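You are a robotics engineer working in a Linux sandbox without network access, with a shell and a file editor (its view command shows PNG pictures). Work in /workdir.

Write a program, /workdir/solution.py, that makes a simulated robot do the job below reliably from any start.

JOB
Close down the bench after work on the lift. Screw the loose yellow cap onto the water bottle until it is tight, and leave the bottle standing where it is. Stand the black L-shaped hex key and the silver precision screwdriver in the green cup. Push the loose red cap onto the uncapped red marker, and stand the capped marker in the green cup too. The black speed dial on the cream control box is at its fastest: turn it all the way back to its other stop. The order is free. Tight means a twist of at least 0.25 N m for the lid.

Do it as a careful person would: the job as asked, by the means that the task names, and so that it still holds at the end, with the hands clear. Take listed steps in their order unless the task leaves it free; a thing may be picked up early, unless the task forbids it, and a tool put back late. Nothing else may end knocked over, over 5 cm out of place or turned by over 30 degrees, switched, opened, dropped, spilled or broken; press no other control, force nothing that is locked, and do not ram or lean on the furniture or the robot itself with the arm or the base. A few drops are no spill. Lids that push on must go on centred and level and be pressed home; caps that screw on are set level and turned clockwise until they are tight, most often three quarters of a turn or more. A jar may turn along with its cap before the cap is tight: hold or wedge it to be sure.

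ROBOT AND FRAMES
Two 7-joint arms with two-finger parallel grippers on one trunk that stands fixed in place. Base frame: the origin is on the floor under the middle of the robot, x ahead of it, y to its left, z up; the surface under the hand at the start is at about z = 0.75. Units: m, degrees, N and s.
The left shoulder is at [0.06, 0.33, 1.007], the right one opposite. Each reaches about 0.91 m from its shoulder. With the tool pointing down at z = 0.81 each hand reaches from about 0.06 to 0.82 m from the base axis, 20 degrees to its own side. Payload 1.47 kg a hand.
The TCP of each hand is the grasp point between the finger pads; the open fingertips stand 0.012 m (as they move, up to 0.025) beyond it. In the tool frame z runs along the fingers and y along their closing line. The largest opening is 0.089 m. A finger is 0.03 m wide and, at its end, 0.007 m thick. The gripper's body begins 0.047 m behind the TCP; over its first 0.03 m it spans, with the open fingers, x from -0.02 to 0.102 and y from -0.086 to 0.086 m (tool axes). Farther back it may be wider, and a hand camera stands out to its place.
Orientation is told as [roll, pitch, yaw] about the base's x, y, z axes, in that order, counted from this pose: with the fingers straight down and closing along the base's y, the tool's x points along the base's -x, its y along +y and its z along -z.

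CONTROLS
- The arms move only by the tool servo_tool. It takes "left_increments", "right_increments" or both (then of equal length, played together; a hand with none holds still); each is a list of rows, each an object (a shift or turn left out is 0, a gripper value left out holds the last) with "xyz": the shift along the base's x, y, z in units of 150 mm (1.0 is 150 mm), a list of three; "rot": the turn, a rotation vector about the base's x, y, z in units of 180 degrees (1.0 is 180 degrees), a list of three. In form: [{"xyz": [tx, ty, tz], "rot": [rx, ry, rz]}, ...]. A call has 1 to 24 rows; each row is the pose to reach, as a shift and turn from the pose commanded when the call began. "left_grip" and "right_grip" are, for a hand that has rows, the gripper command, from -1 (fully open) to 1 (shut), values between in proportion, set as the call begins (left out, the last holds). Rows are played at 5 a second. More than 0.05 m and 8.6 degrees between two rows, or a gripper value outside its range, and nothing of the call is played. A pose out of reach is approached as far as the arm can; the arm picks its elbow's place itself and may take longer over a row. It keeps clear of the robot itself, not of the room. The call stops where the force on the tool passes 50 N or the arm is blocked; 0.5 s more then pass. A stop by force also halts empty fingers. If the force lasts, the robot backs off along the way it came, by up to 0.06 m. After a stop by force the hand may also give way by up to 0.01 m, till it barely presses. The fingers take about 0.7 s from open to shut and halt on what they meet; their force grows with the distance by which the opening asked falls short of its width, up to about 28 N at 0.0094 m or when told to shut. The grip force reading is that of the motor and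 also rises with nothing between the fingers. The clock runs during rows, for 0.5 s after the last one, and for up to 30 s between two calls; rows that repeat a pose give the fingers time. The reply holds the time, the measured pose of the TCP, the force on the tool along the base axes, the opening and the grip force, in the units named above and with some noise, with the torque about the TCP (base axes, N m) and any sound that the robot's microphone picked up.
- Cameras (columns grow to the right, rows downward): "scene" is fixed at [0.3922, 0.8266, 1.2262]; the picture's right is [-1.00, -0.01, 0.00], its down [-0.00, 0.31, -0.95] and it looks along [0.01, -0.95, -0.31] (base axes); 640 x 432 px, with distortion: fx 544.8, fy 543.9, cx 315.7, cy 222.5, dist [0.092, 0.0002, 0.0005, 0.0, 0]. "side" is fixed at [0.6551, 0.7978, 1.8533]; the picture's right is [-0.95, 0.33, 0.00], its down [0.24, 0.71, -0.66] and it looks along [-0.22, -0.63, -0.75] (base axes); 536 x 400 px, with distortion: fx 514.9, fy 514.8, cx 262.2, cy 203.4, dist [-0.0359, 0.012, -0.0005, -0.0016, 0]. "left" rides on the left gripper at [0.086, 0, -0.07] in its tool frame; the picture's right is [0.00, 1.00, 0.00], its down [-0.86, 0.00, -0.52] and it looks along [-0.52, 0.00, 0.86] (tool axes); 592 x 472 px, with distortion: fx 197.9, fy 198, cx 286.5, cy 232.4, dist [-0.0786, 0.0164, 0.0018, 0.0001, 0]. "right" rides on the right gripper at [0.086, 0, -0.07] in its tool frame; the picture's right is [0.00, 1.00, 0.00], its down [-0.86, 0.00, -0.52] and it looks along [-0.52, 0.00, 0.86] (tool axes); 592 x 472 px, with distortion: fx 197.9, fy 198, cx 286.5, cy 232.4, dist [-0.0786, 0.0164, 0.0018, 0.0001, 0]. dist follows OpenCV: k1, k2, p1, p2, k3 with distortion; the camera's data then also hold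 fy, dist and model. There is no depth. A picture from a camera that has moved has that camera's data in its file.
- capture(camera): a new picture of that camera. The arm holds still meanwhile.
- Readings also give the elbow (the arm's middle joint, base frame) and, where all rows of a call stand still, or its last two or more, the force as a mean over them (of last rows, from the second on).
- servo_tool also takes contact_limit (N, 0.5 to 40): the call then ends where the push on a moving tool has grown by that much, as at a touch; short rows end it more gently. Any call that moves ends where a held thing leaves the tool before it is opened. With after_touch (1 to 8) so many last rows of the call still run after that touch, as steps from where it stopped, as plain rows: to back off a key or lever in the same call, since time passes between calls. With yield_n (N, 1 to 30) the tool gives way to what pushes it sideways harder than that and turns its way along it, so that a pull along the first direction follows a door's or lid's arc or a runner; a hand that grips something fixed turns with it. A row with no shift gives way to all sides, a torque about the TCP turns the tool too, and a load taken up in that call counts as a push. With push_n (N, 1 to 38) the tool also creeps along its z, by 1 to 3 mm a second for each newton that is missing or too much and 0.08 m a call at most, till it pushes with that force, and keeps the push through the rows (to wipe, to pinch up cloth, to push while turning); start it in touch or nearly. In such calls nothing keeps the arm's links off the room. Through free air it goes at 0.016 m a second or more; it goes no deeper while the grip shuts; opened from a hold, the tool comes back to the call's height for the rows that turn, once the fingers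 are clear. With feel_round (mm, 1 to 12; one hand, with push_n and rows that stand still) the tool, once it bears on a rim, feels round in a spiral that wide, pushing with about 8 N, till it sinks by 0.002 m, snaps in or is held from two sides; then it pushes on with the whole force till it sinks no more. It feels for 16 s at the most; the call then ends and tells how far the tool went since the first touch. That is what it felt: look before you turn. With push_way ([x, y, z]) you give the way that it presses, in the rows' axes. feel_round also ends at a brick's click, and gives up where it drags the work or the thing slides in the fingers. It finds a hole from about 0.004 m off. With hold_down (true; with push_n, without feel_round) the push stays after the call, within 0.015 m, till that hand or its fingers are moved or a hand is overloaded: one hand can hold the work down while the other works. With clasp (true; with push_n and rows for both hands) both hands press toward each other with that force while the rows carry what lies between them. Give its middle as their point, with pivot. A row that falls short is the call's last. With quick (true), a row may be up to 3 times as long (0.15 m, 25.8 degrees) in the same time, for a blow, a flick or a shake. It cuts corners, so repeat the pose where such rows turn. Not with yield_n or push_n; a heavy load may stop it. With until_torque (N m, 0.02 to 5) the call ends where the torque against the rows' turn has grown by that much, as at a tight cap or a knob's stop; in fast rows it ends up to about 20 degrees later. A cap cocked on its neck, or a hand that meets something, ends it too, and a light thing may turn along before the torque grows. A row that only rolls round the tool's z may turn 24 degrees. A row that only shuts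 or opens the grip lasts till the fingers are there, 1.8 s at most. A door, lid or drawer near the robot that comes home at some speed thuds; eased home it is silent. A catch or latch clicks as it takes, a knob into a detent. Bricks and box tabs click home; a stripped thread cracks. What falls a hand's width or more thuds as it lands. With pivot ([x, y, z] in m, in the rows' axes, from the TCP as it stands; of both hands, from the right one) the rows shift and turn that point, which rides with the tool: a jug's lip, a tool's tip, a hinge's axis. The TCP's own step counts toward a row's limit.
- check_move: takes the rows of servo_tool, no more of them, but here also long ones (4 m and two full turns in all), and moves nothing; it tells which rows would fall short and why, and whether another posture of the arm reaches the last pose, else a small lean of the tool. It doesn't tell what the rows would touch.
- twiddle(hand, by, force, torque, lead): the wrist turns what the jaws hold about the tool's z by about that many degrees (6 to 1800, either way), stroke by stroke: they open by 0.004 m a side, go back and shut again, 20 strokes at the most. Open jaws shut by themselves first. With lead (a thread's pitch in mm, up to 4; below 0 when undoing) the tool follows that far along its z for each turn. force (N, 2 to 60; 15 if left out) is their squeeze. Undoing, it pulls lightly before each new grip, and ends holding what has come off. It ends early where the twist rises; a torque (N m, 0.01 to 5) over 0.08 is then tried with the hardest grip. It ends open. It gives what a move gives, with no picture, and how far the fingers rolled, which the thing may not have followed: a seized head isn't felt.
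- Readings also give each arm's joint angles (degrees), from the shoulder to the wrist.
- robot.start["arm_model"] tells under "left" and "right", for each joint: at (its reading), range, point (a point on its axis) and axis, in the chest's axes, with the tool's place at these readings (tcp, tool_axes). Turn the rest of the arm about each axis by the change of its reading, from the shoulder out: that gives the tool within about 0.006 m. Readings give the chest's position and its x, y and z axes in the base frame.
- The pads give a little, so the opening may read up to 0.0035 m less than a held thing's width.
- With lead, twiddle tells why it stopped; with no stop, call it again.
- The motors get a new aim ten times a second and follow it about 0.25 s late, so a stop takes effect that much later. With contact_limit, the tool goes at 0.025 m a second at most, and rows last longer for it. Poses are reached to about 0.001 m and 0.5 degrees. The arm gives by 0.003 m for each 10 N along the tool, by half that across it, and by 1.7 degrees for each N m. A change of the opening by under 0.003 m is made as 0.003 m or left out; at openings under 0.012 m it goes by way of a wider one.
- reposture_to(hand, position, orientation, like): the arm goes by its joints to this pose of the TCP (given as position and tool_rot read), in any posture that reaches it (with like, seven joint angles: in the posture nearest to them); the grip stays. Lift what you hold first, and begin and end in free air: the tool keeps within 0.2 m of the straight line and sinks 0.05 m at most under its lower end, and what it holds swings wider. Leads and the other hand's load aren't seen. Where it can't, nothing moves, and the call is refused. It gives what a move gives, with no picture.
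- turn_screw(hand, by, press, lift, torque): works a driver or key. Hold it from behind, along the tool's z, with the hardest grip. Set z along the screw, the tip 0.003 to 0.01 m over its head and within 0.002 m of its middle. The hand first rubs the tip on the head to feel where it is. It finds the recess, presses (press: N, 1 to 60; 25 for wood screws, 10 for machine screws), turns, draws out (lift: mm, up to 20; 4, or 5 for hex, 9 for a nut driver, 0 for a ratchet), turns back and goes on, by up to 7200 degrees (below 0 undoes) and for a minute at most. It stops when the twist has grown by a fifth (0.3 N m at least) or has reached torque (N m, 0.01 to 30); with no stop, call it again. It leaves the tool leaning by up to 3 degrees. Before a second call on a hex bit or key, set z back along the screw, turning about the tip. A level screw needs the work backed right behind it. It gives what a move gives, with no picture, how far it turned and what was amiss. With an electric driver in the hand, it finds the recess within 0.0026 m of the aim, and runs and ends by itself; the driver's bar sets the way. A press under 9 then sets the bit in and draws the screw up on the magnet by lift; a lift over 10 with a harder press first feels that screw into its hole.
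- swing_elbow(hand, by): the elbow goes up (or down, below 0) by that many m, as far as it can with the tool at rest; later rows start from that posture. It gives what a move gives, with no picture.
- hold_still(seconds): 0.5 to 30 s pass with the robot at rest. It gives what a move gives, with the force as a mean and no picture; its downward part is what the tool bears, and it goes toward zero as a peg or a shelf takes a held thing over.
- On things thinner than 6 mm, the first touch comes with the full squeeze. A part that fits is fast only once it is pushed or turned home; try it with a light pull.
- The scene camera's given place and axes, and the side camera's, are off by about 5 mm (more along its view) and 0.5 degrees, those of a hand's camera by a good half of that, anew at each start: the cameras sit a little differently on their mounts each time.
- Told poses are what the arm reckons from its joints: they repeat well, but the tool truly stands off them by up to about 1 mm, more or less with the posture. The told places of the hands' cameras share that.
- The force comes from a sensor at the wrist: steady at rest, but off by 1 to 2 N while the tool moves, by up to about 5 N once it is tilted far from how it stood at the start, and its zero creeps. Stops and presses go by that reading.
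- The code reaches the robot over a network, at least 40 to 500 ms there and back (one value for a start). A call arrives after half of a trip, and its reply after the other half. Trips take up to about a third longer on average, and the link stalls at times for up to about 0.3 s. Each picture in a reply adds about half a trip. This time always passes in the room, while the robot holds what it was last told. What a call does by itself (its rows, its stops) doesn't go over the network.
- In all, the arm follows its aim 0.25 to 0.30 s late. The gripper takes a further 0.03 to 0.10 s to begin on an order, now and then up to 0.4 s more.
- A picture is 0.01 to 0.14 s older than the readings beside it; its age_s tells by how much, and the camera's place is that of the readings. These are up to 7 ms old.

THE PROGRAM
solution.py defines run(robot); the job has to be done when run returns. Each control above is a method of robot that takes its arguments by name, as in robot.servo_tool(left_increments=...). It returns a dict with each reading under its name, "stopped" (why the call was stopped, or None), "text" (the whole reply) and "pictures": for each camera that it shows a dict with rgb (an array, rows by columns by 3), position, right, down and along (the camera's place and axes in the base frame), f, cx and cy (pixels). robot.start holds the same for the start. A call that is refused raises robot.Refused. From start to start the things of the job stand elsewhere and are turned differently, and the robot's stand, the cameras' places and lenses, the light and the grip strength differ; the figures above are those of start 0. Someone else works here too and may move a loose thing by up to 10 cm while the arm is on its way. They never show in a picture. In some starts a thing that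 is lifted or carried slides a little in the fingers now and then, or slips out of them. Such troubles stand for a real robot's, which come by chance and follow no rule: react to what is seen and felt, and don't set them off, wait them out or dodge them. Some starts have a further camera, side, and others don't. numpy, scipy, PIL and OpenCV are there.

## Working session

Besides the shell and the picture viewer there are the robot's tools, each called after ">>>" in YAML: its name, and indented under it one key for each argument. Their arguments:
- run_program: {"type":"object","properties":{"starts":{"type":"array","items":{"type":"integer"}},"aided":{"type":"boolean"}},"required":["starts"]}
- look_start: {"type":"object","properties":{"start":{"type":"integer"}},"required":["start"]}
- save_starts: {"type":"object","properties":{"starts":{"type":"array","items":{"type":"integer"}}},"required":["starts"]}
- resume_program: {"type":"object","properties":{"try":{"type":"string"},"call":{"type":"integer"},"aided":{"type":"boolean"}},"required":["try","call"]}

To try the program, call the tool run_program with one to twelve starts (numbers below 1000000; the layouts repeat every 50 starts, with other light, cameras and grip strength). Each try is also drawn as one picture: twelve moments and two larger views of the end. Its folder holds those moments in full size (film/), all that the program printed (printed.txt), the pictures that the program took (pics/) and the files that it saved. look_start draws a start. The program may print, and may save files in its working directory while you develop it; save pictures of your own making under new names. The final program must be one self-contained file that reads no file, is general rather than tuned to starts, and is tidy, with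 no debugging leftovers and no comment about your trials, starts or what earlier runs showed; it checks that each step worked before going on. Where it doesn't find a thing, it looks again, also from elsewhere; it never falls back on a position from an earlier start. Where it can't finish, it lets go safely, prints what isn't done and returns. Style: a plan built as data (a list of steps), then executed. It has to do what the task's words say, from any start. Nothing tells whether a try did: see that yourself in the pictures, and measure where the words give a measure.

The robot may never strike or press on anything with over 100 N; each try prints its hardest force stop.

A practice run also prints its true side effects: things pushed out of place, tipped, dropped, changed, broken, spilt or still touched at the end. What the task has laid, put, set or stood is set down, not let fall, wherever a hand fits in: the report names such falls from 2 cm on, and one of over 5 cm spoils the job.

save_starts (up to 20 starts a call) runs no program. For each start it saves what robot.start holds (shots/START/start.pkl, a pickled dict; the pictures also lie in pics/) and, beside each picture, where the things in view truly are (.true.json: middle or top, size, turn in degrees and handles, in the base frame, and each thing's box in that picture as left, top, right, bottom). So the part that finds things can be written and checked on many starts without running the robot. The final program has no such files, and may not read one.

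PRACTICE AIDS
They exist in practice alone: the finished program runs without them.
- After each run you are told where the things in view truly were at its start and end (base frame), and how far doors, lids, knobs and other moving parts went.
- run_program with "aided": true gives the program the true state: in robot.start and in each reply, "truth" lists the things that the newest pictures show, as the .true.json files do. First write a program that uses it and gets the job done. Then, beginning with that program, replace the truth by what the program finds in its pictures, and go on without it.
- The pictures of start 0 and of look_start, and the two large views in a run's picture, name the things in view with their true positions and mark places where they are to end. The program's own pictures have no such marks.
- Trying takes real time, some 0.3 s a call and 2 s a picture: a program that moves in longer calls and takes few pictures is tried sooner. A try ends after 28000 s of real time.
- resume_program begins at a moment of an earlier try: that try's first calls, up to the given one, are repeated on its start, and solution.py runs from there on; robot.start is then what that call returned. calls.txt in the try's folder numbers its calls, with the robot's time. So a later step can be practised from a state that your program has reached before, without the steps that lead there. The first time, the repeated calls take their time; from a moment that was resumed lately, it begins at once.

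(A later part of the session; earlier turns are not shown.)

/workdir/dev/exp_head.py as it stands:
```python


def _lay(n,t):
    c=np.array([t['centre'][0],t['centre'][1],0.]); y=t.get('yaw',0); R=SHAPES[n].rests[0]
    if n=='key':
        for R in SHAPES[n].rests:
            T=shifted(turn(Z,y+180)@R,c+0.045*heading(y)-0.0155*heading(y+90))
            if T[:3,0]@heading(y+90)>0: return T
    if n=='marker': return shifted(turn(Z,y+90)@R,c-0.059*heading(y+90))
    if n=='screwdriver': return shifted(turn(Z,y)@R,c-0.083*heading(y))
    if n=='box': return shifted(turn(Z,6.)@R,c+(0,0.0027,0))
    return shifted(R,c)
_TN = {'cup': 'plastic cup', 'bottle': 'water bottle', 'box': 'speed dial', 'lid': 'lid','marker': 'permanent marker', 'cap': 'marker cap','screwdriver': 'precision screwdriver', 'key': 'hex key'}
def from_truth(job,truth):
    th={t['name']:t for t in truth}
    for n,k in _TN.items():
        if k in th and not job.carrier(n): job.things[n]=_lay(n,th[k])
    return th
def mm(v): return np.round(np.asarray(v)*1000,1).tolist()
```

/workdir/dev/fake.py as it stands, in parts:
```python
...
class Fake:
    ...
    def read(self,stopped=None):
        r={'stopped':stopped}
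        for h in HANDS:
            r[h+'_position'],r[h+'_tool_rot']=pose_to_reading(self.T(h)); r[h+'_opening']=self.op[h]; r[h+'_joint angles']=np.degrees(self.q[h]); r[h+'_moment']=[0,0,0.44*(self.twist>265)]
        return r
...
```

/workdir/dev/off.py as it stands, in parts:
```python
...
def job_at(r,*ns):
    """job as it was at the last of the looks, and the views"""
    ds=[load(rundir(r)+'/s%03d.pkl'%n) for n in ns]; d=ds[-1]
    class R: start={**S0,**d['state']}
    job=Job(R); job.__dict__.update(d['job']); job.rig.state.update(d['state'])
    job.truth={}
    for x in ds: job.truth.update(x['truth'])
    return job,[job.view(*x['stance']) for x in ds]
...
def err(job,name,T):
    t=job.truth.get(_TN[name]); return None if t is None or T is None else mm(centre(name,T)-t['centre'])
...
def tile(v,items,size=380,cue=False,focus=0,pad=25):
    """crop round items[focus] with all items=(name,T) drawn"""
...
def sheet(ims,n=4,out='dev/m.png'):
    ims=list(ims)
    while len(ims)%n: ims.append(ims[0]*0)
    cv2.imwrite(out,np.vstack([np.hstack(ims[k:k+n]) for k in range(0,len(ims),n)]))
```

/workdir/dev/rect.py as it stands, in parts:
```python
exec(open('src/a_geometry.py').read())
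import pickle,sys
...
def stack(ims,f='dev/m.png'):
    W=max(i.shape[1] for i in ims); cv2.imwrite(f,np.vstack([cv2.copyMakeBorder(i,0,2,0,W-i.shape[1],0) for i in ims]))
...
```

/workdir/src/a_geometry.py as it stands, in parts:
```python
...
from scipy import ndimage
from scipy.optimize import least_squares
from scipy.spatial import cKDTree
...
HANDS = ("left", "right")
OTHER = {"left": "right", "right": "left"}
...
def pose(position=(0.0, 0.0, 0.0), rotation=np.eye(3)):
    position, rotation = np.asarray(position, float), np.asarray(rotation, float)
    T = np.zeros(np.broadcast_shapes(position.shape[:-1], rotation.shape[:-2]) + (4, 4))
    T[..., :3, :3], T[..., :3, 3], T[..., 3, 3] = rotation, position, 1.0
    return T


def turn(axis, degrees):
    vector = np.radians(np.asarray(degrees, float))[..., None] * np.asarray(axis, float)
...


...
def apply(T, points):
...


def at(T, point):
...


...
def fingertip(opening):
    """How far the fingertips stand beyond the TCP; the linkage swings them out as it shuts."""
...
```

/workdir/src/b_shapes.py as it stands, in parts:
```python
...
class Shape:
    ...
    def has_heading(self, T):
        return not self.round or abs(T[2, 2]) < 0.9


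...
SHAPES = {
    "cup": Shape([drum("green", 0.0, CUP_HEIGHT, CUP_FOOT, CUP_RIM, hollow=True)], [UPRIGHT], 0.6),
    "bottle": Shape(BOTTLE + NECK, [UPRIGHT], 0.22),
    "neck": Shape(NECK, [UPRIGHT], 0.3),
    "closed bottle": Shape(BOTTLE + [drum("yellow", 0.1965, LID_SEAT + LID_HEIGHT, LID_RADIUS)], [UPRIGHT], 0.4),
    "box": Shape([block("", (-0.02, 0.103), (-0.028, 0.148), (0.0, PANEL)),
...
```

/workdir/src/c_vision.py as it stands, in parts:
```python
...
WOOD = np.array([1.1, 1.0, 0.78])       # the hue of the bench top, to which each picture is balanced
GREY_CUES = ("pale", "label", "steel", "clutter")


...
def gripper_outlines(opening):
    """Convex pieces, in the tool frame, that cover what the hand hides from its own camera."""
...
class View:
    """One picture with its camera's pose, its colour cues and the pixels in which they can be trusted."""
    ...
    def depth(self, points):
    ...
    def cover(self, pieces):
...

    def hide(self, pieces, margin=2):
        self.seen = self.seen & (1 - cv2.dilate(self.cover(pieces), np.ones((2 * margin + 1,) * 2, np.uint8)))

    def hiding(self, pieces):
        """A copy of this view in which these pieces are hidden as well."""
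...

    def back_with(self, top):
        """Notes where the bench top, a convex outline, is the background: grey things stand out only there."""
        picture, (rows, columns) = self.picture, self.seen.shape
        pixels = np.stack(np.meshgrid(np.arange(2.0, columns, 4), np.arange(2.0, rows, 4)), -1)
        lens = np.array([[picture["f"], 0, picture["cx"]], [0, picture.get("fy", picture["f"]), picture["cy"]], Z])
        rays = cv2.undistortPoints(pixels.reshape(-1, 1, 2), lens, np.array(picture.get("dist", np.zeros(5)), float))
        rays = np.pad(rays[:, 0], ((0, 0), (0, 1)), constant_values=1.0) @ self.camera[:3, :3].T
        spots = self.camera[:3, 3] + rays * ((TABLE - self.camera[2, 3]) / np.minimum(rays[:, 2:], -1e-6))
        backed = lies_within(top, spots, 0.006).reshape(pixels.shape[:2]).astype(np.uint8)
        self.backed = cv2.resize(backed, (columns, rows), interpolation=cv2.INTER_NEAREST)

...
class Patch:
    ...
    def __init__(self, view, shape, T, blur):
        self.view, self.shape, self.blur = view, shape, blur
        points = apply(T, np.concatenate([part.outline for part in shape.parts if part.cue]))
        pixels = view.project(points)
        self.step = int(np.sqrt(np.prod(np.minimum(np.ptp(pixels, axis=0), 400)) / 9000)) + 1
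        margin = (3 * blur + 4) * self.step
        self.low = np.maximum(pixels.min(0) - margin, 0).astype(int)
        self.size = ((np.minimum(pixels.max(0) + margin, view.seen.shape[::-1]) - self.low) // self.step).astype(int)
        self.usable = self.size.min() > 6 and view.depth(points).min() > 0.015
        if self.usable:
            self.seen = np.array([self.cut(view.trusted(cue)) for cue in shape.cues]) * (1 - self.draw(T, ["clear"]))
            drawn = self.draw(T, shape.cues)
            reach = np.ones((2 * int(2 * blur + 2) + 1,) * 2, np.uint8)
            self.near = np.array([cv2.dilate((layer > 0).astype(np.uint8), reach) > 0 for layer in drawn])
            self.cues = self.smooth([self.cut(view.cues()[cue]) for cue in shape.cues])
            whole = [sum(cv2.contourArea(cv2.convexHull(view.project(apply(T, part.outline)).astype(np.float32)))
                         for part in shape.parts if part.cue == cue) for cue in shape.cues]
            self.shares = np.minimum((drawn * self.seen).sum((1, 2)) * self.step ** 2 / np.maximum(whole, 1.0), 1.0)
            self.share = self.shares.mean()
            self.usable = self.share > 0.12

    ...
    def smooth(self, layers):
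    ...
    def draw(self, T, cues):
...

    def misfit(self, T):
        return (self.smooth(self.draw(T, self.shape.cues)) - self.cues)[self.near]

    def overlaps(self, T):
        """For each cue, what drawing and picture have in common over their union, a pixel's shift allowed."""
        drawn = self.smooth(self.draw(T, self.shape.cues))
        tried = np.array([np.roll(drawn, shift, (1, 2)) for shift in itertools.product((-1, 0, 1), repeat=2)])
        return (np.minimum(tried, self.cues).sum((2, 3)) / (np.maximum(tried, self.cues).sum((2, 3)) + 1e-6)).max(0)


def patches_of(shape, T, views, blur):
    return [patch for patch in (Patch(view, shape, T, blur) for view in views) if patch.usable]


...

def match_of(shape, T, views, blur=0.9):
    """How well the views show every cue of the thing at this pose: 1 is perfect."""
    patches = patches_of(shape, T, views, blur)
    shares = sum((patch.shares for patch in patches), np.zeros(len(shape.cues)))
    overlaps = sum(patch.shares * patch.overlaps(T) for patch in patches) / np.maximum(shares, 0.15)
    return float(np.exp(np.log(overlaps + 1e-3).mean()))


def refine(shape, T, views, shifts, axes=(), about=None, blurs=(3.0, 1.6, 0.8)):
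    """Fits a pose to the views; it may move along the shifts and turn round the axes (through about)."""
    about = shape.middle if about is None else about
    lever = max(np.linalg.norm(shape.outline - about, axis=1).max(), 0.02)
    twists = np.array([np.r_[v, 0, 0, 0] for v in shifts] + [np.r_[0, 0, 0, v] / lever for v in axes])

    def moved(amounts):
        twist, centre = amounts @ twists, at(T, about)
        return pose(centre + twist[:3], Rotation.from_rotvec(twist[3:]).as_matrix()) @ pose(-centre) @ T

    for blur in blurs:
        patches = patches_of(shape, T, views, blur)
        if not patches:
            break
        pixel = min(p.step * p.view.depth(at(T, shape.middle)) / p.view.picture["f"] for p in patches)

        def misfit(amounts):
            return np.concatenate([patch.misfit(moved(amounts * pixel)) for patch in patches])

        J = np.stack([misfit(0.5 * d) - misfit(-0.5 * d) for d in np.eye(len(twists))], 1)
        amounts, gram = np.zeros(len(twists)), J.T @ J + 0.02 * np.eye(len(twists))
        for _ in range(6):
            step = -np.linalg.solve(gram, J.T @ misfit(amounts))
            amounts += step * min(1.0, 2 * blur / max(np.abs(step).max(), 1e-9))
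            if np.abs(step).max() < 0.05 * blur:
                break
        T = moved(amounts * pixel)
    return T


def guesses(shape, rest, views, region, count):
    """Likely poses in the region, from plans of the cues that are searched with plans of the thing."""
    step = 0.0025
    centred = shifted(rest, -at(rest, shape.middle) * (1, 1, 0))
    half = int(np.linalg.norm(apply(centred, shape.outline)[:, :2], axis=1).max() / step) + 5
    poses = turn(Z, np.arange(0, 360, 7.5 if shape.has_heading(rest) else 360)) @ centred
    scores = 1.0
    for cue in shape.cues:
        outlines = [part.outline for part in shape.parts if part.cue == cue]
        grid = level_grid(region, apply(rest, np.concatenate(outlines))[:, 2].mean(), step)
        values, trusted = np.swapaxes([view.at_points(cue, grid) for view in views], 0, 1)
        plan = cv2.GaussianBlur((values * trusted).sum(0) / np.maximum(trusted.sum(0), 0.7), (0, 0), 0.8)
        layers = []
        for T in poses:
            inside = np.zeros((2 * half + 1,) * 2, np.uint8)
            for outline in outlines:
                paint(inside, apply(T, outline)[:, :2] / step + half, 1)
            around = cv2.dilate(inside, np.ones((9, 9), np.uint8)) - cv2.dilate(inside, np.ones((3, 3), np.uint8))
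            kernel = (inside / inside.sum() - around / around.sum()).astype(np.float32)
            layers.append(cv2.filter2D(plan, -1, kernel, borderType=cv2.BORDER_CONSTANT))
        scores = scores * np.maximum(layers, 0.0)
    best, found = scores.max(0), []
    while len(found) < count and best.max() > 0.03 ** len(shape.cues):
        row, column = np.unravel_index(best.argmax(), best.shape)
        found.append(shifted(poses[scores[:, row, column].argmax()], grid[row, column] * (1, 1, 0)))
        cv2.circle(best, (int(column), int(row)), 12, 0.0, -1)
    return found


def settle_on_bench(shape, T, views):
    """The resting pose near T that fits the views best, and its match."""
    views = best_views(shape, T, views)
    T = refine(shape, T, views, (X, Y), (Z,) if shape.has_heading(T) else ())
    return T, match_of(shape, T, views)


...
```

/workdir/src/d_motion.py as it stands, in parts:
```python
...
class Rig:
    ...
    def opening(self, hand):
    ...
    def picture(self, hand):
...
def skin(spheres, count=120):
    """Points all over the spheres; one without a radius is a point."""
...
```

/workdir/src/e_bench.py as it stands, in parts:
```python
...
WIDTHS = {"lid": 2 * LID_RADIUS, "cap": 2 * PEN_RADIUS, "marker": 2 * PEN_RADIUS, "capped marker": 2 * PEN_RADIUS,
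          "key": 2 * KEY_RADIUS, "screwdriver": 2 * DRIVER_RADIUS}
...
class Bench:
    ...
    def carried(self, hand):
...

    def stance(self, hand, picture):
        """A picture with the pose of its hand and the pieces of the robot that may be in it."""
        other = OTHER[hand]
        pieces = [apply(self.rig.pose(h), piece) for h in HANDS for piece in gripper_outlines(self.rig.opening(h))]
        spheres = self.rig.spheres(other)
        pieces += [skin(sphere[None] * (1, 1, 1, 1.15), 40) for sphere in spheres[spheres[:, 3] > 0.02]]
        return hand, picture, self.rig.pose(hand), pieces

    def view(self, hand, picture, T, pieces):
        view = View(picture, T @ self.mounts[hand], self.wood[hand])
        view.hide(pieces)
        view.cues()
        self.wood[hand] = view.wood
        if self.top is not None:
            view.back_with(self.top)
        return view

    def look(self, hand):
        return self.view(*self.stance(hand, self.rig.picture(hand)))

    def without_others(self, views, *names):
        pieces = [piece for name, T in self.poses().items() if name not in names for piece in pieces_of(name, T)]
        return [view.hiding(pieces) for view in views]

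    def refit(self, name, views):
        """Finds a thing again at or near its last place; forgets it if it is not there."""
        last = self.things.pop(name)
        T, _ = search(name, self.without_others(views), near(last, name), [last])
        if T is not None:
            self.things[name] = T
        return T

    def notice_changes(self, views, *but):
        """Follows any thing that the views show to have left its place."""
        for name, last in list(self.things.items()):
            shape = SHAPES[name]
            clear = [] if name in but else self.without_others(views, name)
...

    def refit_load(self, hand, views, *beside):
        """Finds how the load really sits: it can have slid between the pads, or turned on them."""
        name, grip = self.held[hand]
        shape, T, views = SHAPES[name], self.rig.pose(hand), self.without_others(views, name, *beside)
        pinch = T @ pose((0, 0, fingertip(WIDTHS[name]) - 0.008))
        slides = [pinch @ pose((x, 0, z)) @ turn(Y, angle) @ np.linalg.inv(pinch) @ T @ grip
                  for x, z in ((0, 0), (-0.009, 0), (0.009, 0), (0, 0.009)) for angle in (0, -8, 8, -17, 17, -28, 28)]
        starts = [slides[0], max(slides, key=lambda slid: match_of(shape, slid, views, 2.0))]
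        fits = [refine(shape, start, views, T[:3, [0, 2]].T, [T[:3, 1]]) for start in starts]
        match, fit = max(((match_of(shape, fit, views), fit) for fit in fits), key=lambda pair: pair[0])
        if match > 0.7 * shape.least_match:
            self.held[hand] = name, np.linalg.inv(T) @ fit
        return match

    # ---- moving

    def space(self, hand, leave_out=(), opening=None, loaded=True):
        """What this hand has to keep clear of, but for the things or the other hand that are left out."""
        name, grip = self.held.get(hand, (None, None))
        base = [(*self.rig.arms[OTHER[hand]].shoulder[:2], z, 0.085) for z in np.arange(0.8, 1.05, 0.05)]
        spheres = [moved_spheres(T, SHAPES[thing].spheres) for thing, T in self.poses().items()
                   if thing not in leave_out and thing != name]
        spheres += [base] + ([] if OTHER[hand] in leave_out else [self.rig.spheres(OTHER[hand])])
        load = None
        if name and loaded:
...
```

View /workdir/dev/m.png

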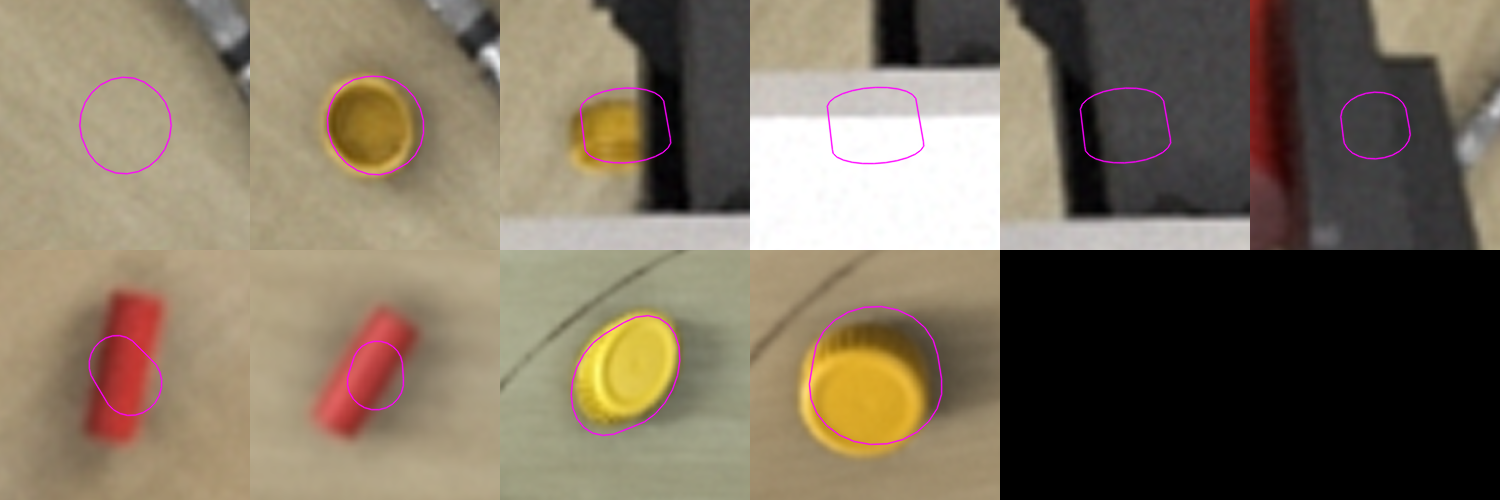

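```bash
cd /workdir; python - <<'E'
p='src/c_vision.py'; s=open(p).read()
a=s.index("    def misfit(self, T):"); b=s.index("    def overlaps(self, T):")
s=s[:a]+'''    def misfit(self, T):
        return (self.smooth(self.draw(T, self.shape.cues)) - self.cues)[self.near]

    def slack(self, T):
        """How the misfit changes with the likely errors of the camera's aim and of each cue's spread and strength."""
        drawn = self.draw(T, self.shape.cues)
        down, right = np.gradient(drawn, axis=(1, 2))
        spread = np.hypot(down, right) * (0.7 / self.step + 0.0007 / self.pixel)
        alone = np.eye(len(drawn))[:, :, None, None]
        changes = [0.7 / self.step * down, 0.7 / self.step * right, *(alone * spread), *(alone * 0.2 * drawn)]
        return np.stack([self.smooth(change)[self.near] for change in changes], 1)

'''+s[b:]
s=s.replace("""        self.usable = self.size.min() > 6 and""","""        self.pixel = self.step * view.depth(points.mean(0)) / view.picture["f"]
        self.usable = self.size.min() > 6 and""")
a=s.index("def match_of("); b=s.index("def guesses(")
s=s[:a]+'''def match_of(shape, T, views, blur=0.9):
    """How well the views show the cues of the thing at this pose: 1 is perfect; a hidden cue tells nothing."""
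    shares, overlaps = np.full(len(shape.cues), 1e-6), np.zeros(len(shape.cues))
    for patch in patches_of(shape, T, views, blur):
        shares, overlaps = shares + patch.shares, overlaps + patch.shares * patch.overlaps(T)
    hidden = np.maximum(0.25 - shares, 0.0)
    return float(np.exp(np.log((overlaps + hidden * 0.6 * shape.least_match) / (shares + hidden) + 1e-3).mean()))


def refine(shape, T, views, shifts, spins=(), about=None, blurs=(3.0, 1.6, 0.8)):
    """Fits a pose to the views. The shifts and spins (round about) are the errors that it is likely to have."""
    about = shape.middle if about is None else about
    centre, lever = at(T, about), np.linalg.norm(shape.outline - about, axis=1).max()
    twists = np.array([np.r_[v, 0, 0, 0] for v in shifts] + [np.r_[0, 0, 0, v] for v in spins])
    sizes = np.linalg.norm(twists * np.repeat([1.0, lever], 3), axis=1)
    amounts, count = np.zeros(len(twists)), len(twists)

    def moved(by):
        shift, spin = np.split(by @ twists, 2)
        return pose(centre + shift, Rotation.from_rotvec(spin).as_matrix()) @ pose(-centre) @ T

    def misfit(by):
        return np.concatenate([patch.misfit(moved(by)) for patch in patches]) / NOISE

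    for blur in blurs:
        patches = patches_of(shape, moved(amounts), views, blur)
        if not patches:
            break
        pixel = min(patch.pixel for patch in patches) / sizes
        slopes = [(misfit(amounts + 0.5 * d) - misfit(amounts - 0.5 * d)) / d.sum() for d in np.diag(pixel)]
        J = np.column_stack(slopes + [block_diag(*[patch.slack(moved(amounts)) for patch in patches]) / NOISE])
        solver = np.linalg.inv(J.T @ J + np.eye(J.shape[1]))[:count]
        for _ in range(6):
            step = -solver @ (J.T @ misfit(amounts)) - solver[:, :count] @ amounts
            pixels = np.abs(step / pixel).max()
            amounts = amounts + step * min(1.0, 2 * blur / max(pixels, 1e-9))
            if pixels < 0.05 * blur:
                break
    return moved(amounts)


'''+s[b:]
s=s.replace("""refine(shape, T, views, (X, Y), (Z,) if shape.has_heading(T) else ())""","""refine(shape, T, views, (0.02 * X, 0.02 * Y), [0.3 * Z] * shape.has_heading(T))""")
s=s.replace('''GREY_CUES = ("pale", "label", "steel", "clutter")''','''GREY_CUES = ("pale", "label", "steel", "clutter")
NOISE = 0.6                             # of a cue in one pixel, allowing for the errors that neighbours share''')
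a=s.index("    def hide(self, pieces, margin=2):"); b=s.index("    def back_with(")
s=s[:a]+'''    def hiding(self, pieces, behind=()):
        """A copy of this view without the pieces. Those behind what is sought only spoil the grey cues."""
        view = copy.copy(self)
        view.seen, view.backed = (mask & (1 - cv2.dilate(self.cover(some), np.ones((5, 5), np.uint8)))
                                  for mask, some in ((self.seen, pieces), (self.backed, behind)))
        return view

'''+s[b:]
open(p,'w').write(s)
p='src/a_geometry.py'; s=open(p).read()
s=s.replace("from scipy.optimize","from scipy.linalg import block_diag\nfrom scipy.optimize")
s=s.replace("return not self.round or","XX")
open(p,'w').write(s)
p='src/b_shapes.py'; s=open(p).read()
s=s.replace("return not self.round or abs(T[2, 2]) < 0.9","return not self.round or bool(abs(T[2, 2]) < 0.9)")
open(p,'w').write(s)
p='src/e_bench.py'; s=open(p).read()
a=s.index("    def stance(self"); b=s.index("    def refit(self")
s=s[:a]+'''    def stance(self, hand, picture):
        """A picture with the pose of its hand and the pieces of the robot that may be in it."""
        pieces = [apply(self.rig.pose(h), piece) for h in HANDS for piece in gripper_outlines(self.rig.opening(h))]
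        spheres = self.rig.spheres(OTHER[hand])
        pieces += [skin(sphere[None] * (1, 1, 1, 1.15), 40) for sphere in spheres[spheres[:, 3] > 0.02]]
        return hand, picture, self.rig.pose(hand), pieces

    def view(self, hand, picture, T, pieces):
        own = len(gripper_outlines(0.0))
        own, other = (pieces[:own], pieces[own:]) if hand == "left" else (pieces[own:2 * own], pieces[:own] + pieces[2 * own:])
        view = View(picture, T @ self.mounts[hand], self.wood[hand]).hiding(own)
        view.other_arm = other
        view.cues()
        self.wood[hand] = view.wood
        if self.top is not None:
            view.back_with(self.top)
        return view

    def look(self, hand):
        return self.view(*self.stance(hand, self.rig.picture(hand)))

    def without_others(self, views, name=None, *beside):
        """The views without the robot and the known things, as far as they can hide or resemble the one named."""
        poses, cleared = self.poses(), []
        cues = set(SHAPES[name].cues if name else ())
        parts = [(part.cue, apply(T, part.outline)) for other, T in poses.items() if other != name and other not in beside
                 for part in SHAPES[other].parts]
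        for view in views:
            far = view.depth(apply(poses[name], SHAPES[name].outline)).mean() if name in poses else np.inf
            pieces = [[], []]
            for cue, piece in parts + [("", piece) for piece in view.other_arm]:
                pieces[int(cue not in cues and view.depth(piece).min() > far)].append(piece)
            cleared.append(view.hiding(*pieces))
        return cleared

'''+s[b:]
a=s.index("    def refit_load("); b=s.index("    # ---- moving")
s=s[:a]+'''    def refit_load(self, hand, views, *beside):
        """Finds how the load really sits: it can have slid between the pads, or turned on them."""
        name, grip = self.held[hand]
        shape, T, views = SHAPES[name], self.rig.pose(hand), self.without_others(views, name, *beside)
        pinch = pose((0, 0, fingertip(WIDTHS[name]) - 0.008))
        x, y, z = T[:3, :3].T

        def fit(slid):
            fitted = refine(shape, T @ slid, views, (0.002 * x, 0.0008 * y, 0.002 * z), (0.008 * x, 0.05 * y, 0.008 * z),
                            (np.linalg.inv(slid) @ pinch)[:3, 3])
            return match_of(shape, fitted, views), np.linalg.inv(T) @ fitted

        match, slid = fit(grip)
        if match < 0.8:
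            slides = [pinch @ pose((dx, 0, dz)) @ turn(Y, angle) @ np.linalg.inv(pinch) @ grip
                      for dx, dz in ((0, 0), (-0.008, 0), (0.008, 0), (0, 0.008), (0, -0.008))
                      for angle in (0, -8, 8, -17, 17, -28, 28, -40, 40)]
            other = fit(max(slides, key=lambda slide: match_of(shape, T @ slide, views, 2.0)))
            match, slid = other if other[0] > match + 0.1 else (match, slid)
        if match > 0.7 * shape.least_match:
            self.held[hand] = name, slid
        return match

'''+s[b:]
open(p,'w').write(s)
E
cat > dev/t1.py <<'E'
exec(open('dev/off.py').read())
ims=[]
j0,_=job_at(11,207,208); held0=dict(j0.held)
for ns in((207,208),(210,211),(213,214),(219,220),(222,223),(225,226),(231,232),(237,238),(247,248),(250,251),(256,257),(259,260),(262,263)):
    job,views=job_at(11,*ns); job.held=dict(held0); job.things['bottle']=_lay('bottle',job.truth['water bottle']); o=[]
    for h,n in(('right','marker'),('left','cap')):
        e0=err(job,n,job.carried(h)); t=time.time(); m=job.refit_load(h,views); o+=[n,e0,'->',err(job,n,job.carried(h)),round(m,2)]
    held0=dict(job.held); print(ns,*o,'%.1fs'%(time.time()-t))
    if ns[0] in(207,213,237,247):
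        for v in job.without_others(views,'cap','marker'): ims+=[tile(v,[('cap',job.carried('left')),('marker',job.carried('right'))],pad=50,cue=c) for c in(0,1)]
sheet(ims)
E
python dev/t1.py
```

```text
(207, 208) marker [0.2, 0.5, -1.6] -> [0.3, 0.7, -1.9] 0.88 cap [0.1, 0.4, -0.8] -> [-0.7, 0.0, -1.2] 0.93 0.1s
(210, 211) marker [-0.7, 0.6, -2.0] -> [-0.4, 0.4, -1.6] 0.86 cap [-1.3, 0.8, -0.2] -> [-1.2, 0.3, -0.1] 0.93 0.1s
(213, 214) marker [0.7, 0.5, -1.5] -> [0.7, 0.4, -2.0] 0.88 cap [-1.4, 0.3, -1.1] -> [-1.4, 0.5, -0.7] 0.92 0.1s
(219, 220) marker [0.4, -0.0, -2.2] -> [-0.1, 0.1, -2.4] 0.86 cap [-1.4, -0.2, -0.4] -> [-1.7, 0.0, -0.3] 0.94 0.1s
(222, 223) marker [-0.1, 0.1, -2.4] -> [0.4, -0.3, -2.5] 0.86 cap [-1.2, 0.6, -0.3] -> [-1.2, 0.4, -0.2] 0.92 0.1s
(225, 226) marker [0.4, -0.3, -2.5] -> [0.0, 0.0, -3.1] 0.91 cap [-1.7, -0.4, 0.2] -> [-1.7, -0.5, 0.1] 0.91 0.1s
(231, 232) marker [-0.1, 0.1, -3.2] -> [0.0, 0.3, -2.5] 0.84 cap [-0.6, -0.5, 0.5] -> [-1.7, -0.1, 0.0] 0.89 0.1s
(237, 238) marker [-0.0, 0.2, -2.5] -> [0.0, 0.2, -2.2] 0.87 cap [-1.8, 0.3, -0.9] -> [-0.9, 0.6, -0.8] 0.92 0.1s
(247, 248) marker [-0.8, 0.4, -3.2] -> [-0.6, 0.6, -4.4] 0.78 cap [-1.8, 0.1, -1.4] -> [-2.3, -0.2, -1.2] 0.86 0.1s
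(250, 251) marker [-0.5, 0.5, -4.4] -> [-0.7, 0.3, -4.8] 0.92 cap [-2.2, 0.7, -0.6] -> [-1.4, -0.2, -0.7] 0.83 0.1s
(256, 257) marker [-0.2, 0.3, -4.2] -> [-0.2, 0.0, -4.1] 0.81 cap [-2.4, -5.5, -1.9] -> [-1.5, 2.3, -0.8] 0.9 0.4s
(259, 260) marker [-0.2, 0.0, -4.2] -> [-0.6, -0.1, -4.2] 0.83 cap [-1.2, 1.4, 0.0] -> [-0.4, 0.1, 0.0] 0.89 0.1s
(262, 263) marker [-0.6, -0.2, -4.1] -> [0.7, 0.3, -3.7] 0.79 cap [-0.7, -0.0, -0.7] -> [-0.1, 0.3, -1.0] 0.95 0.1s
```

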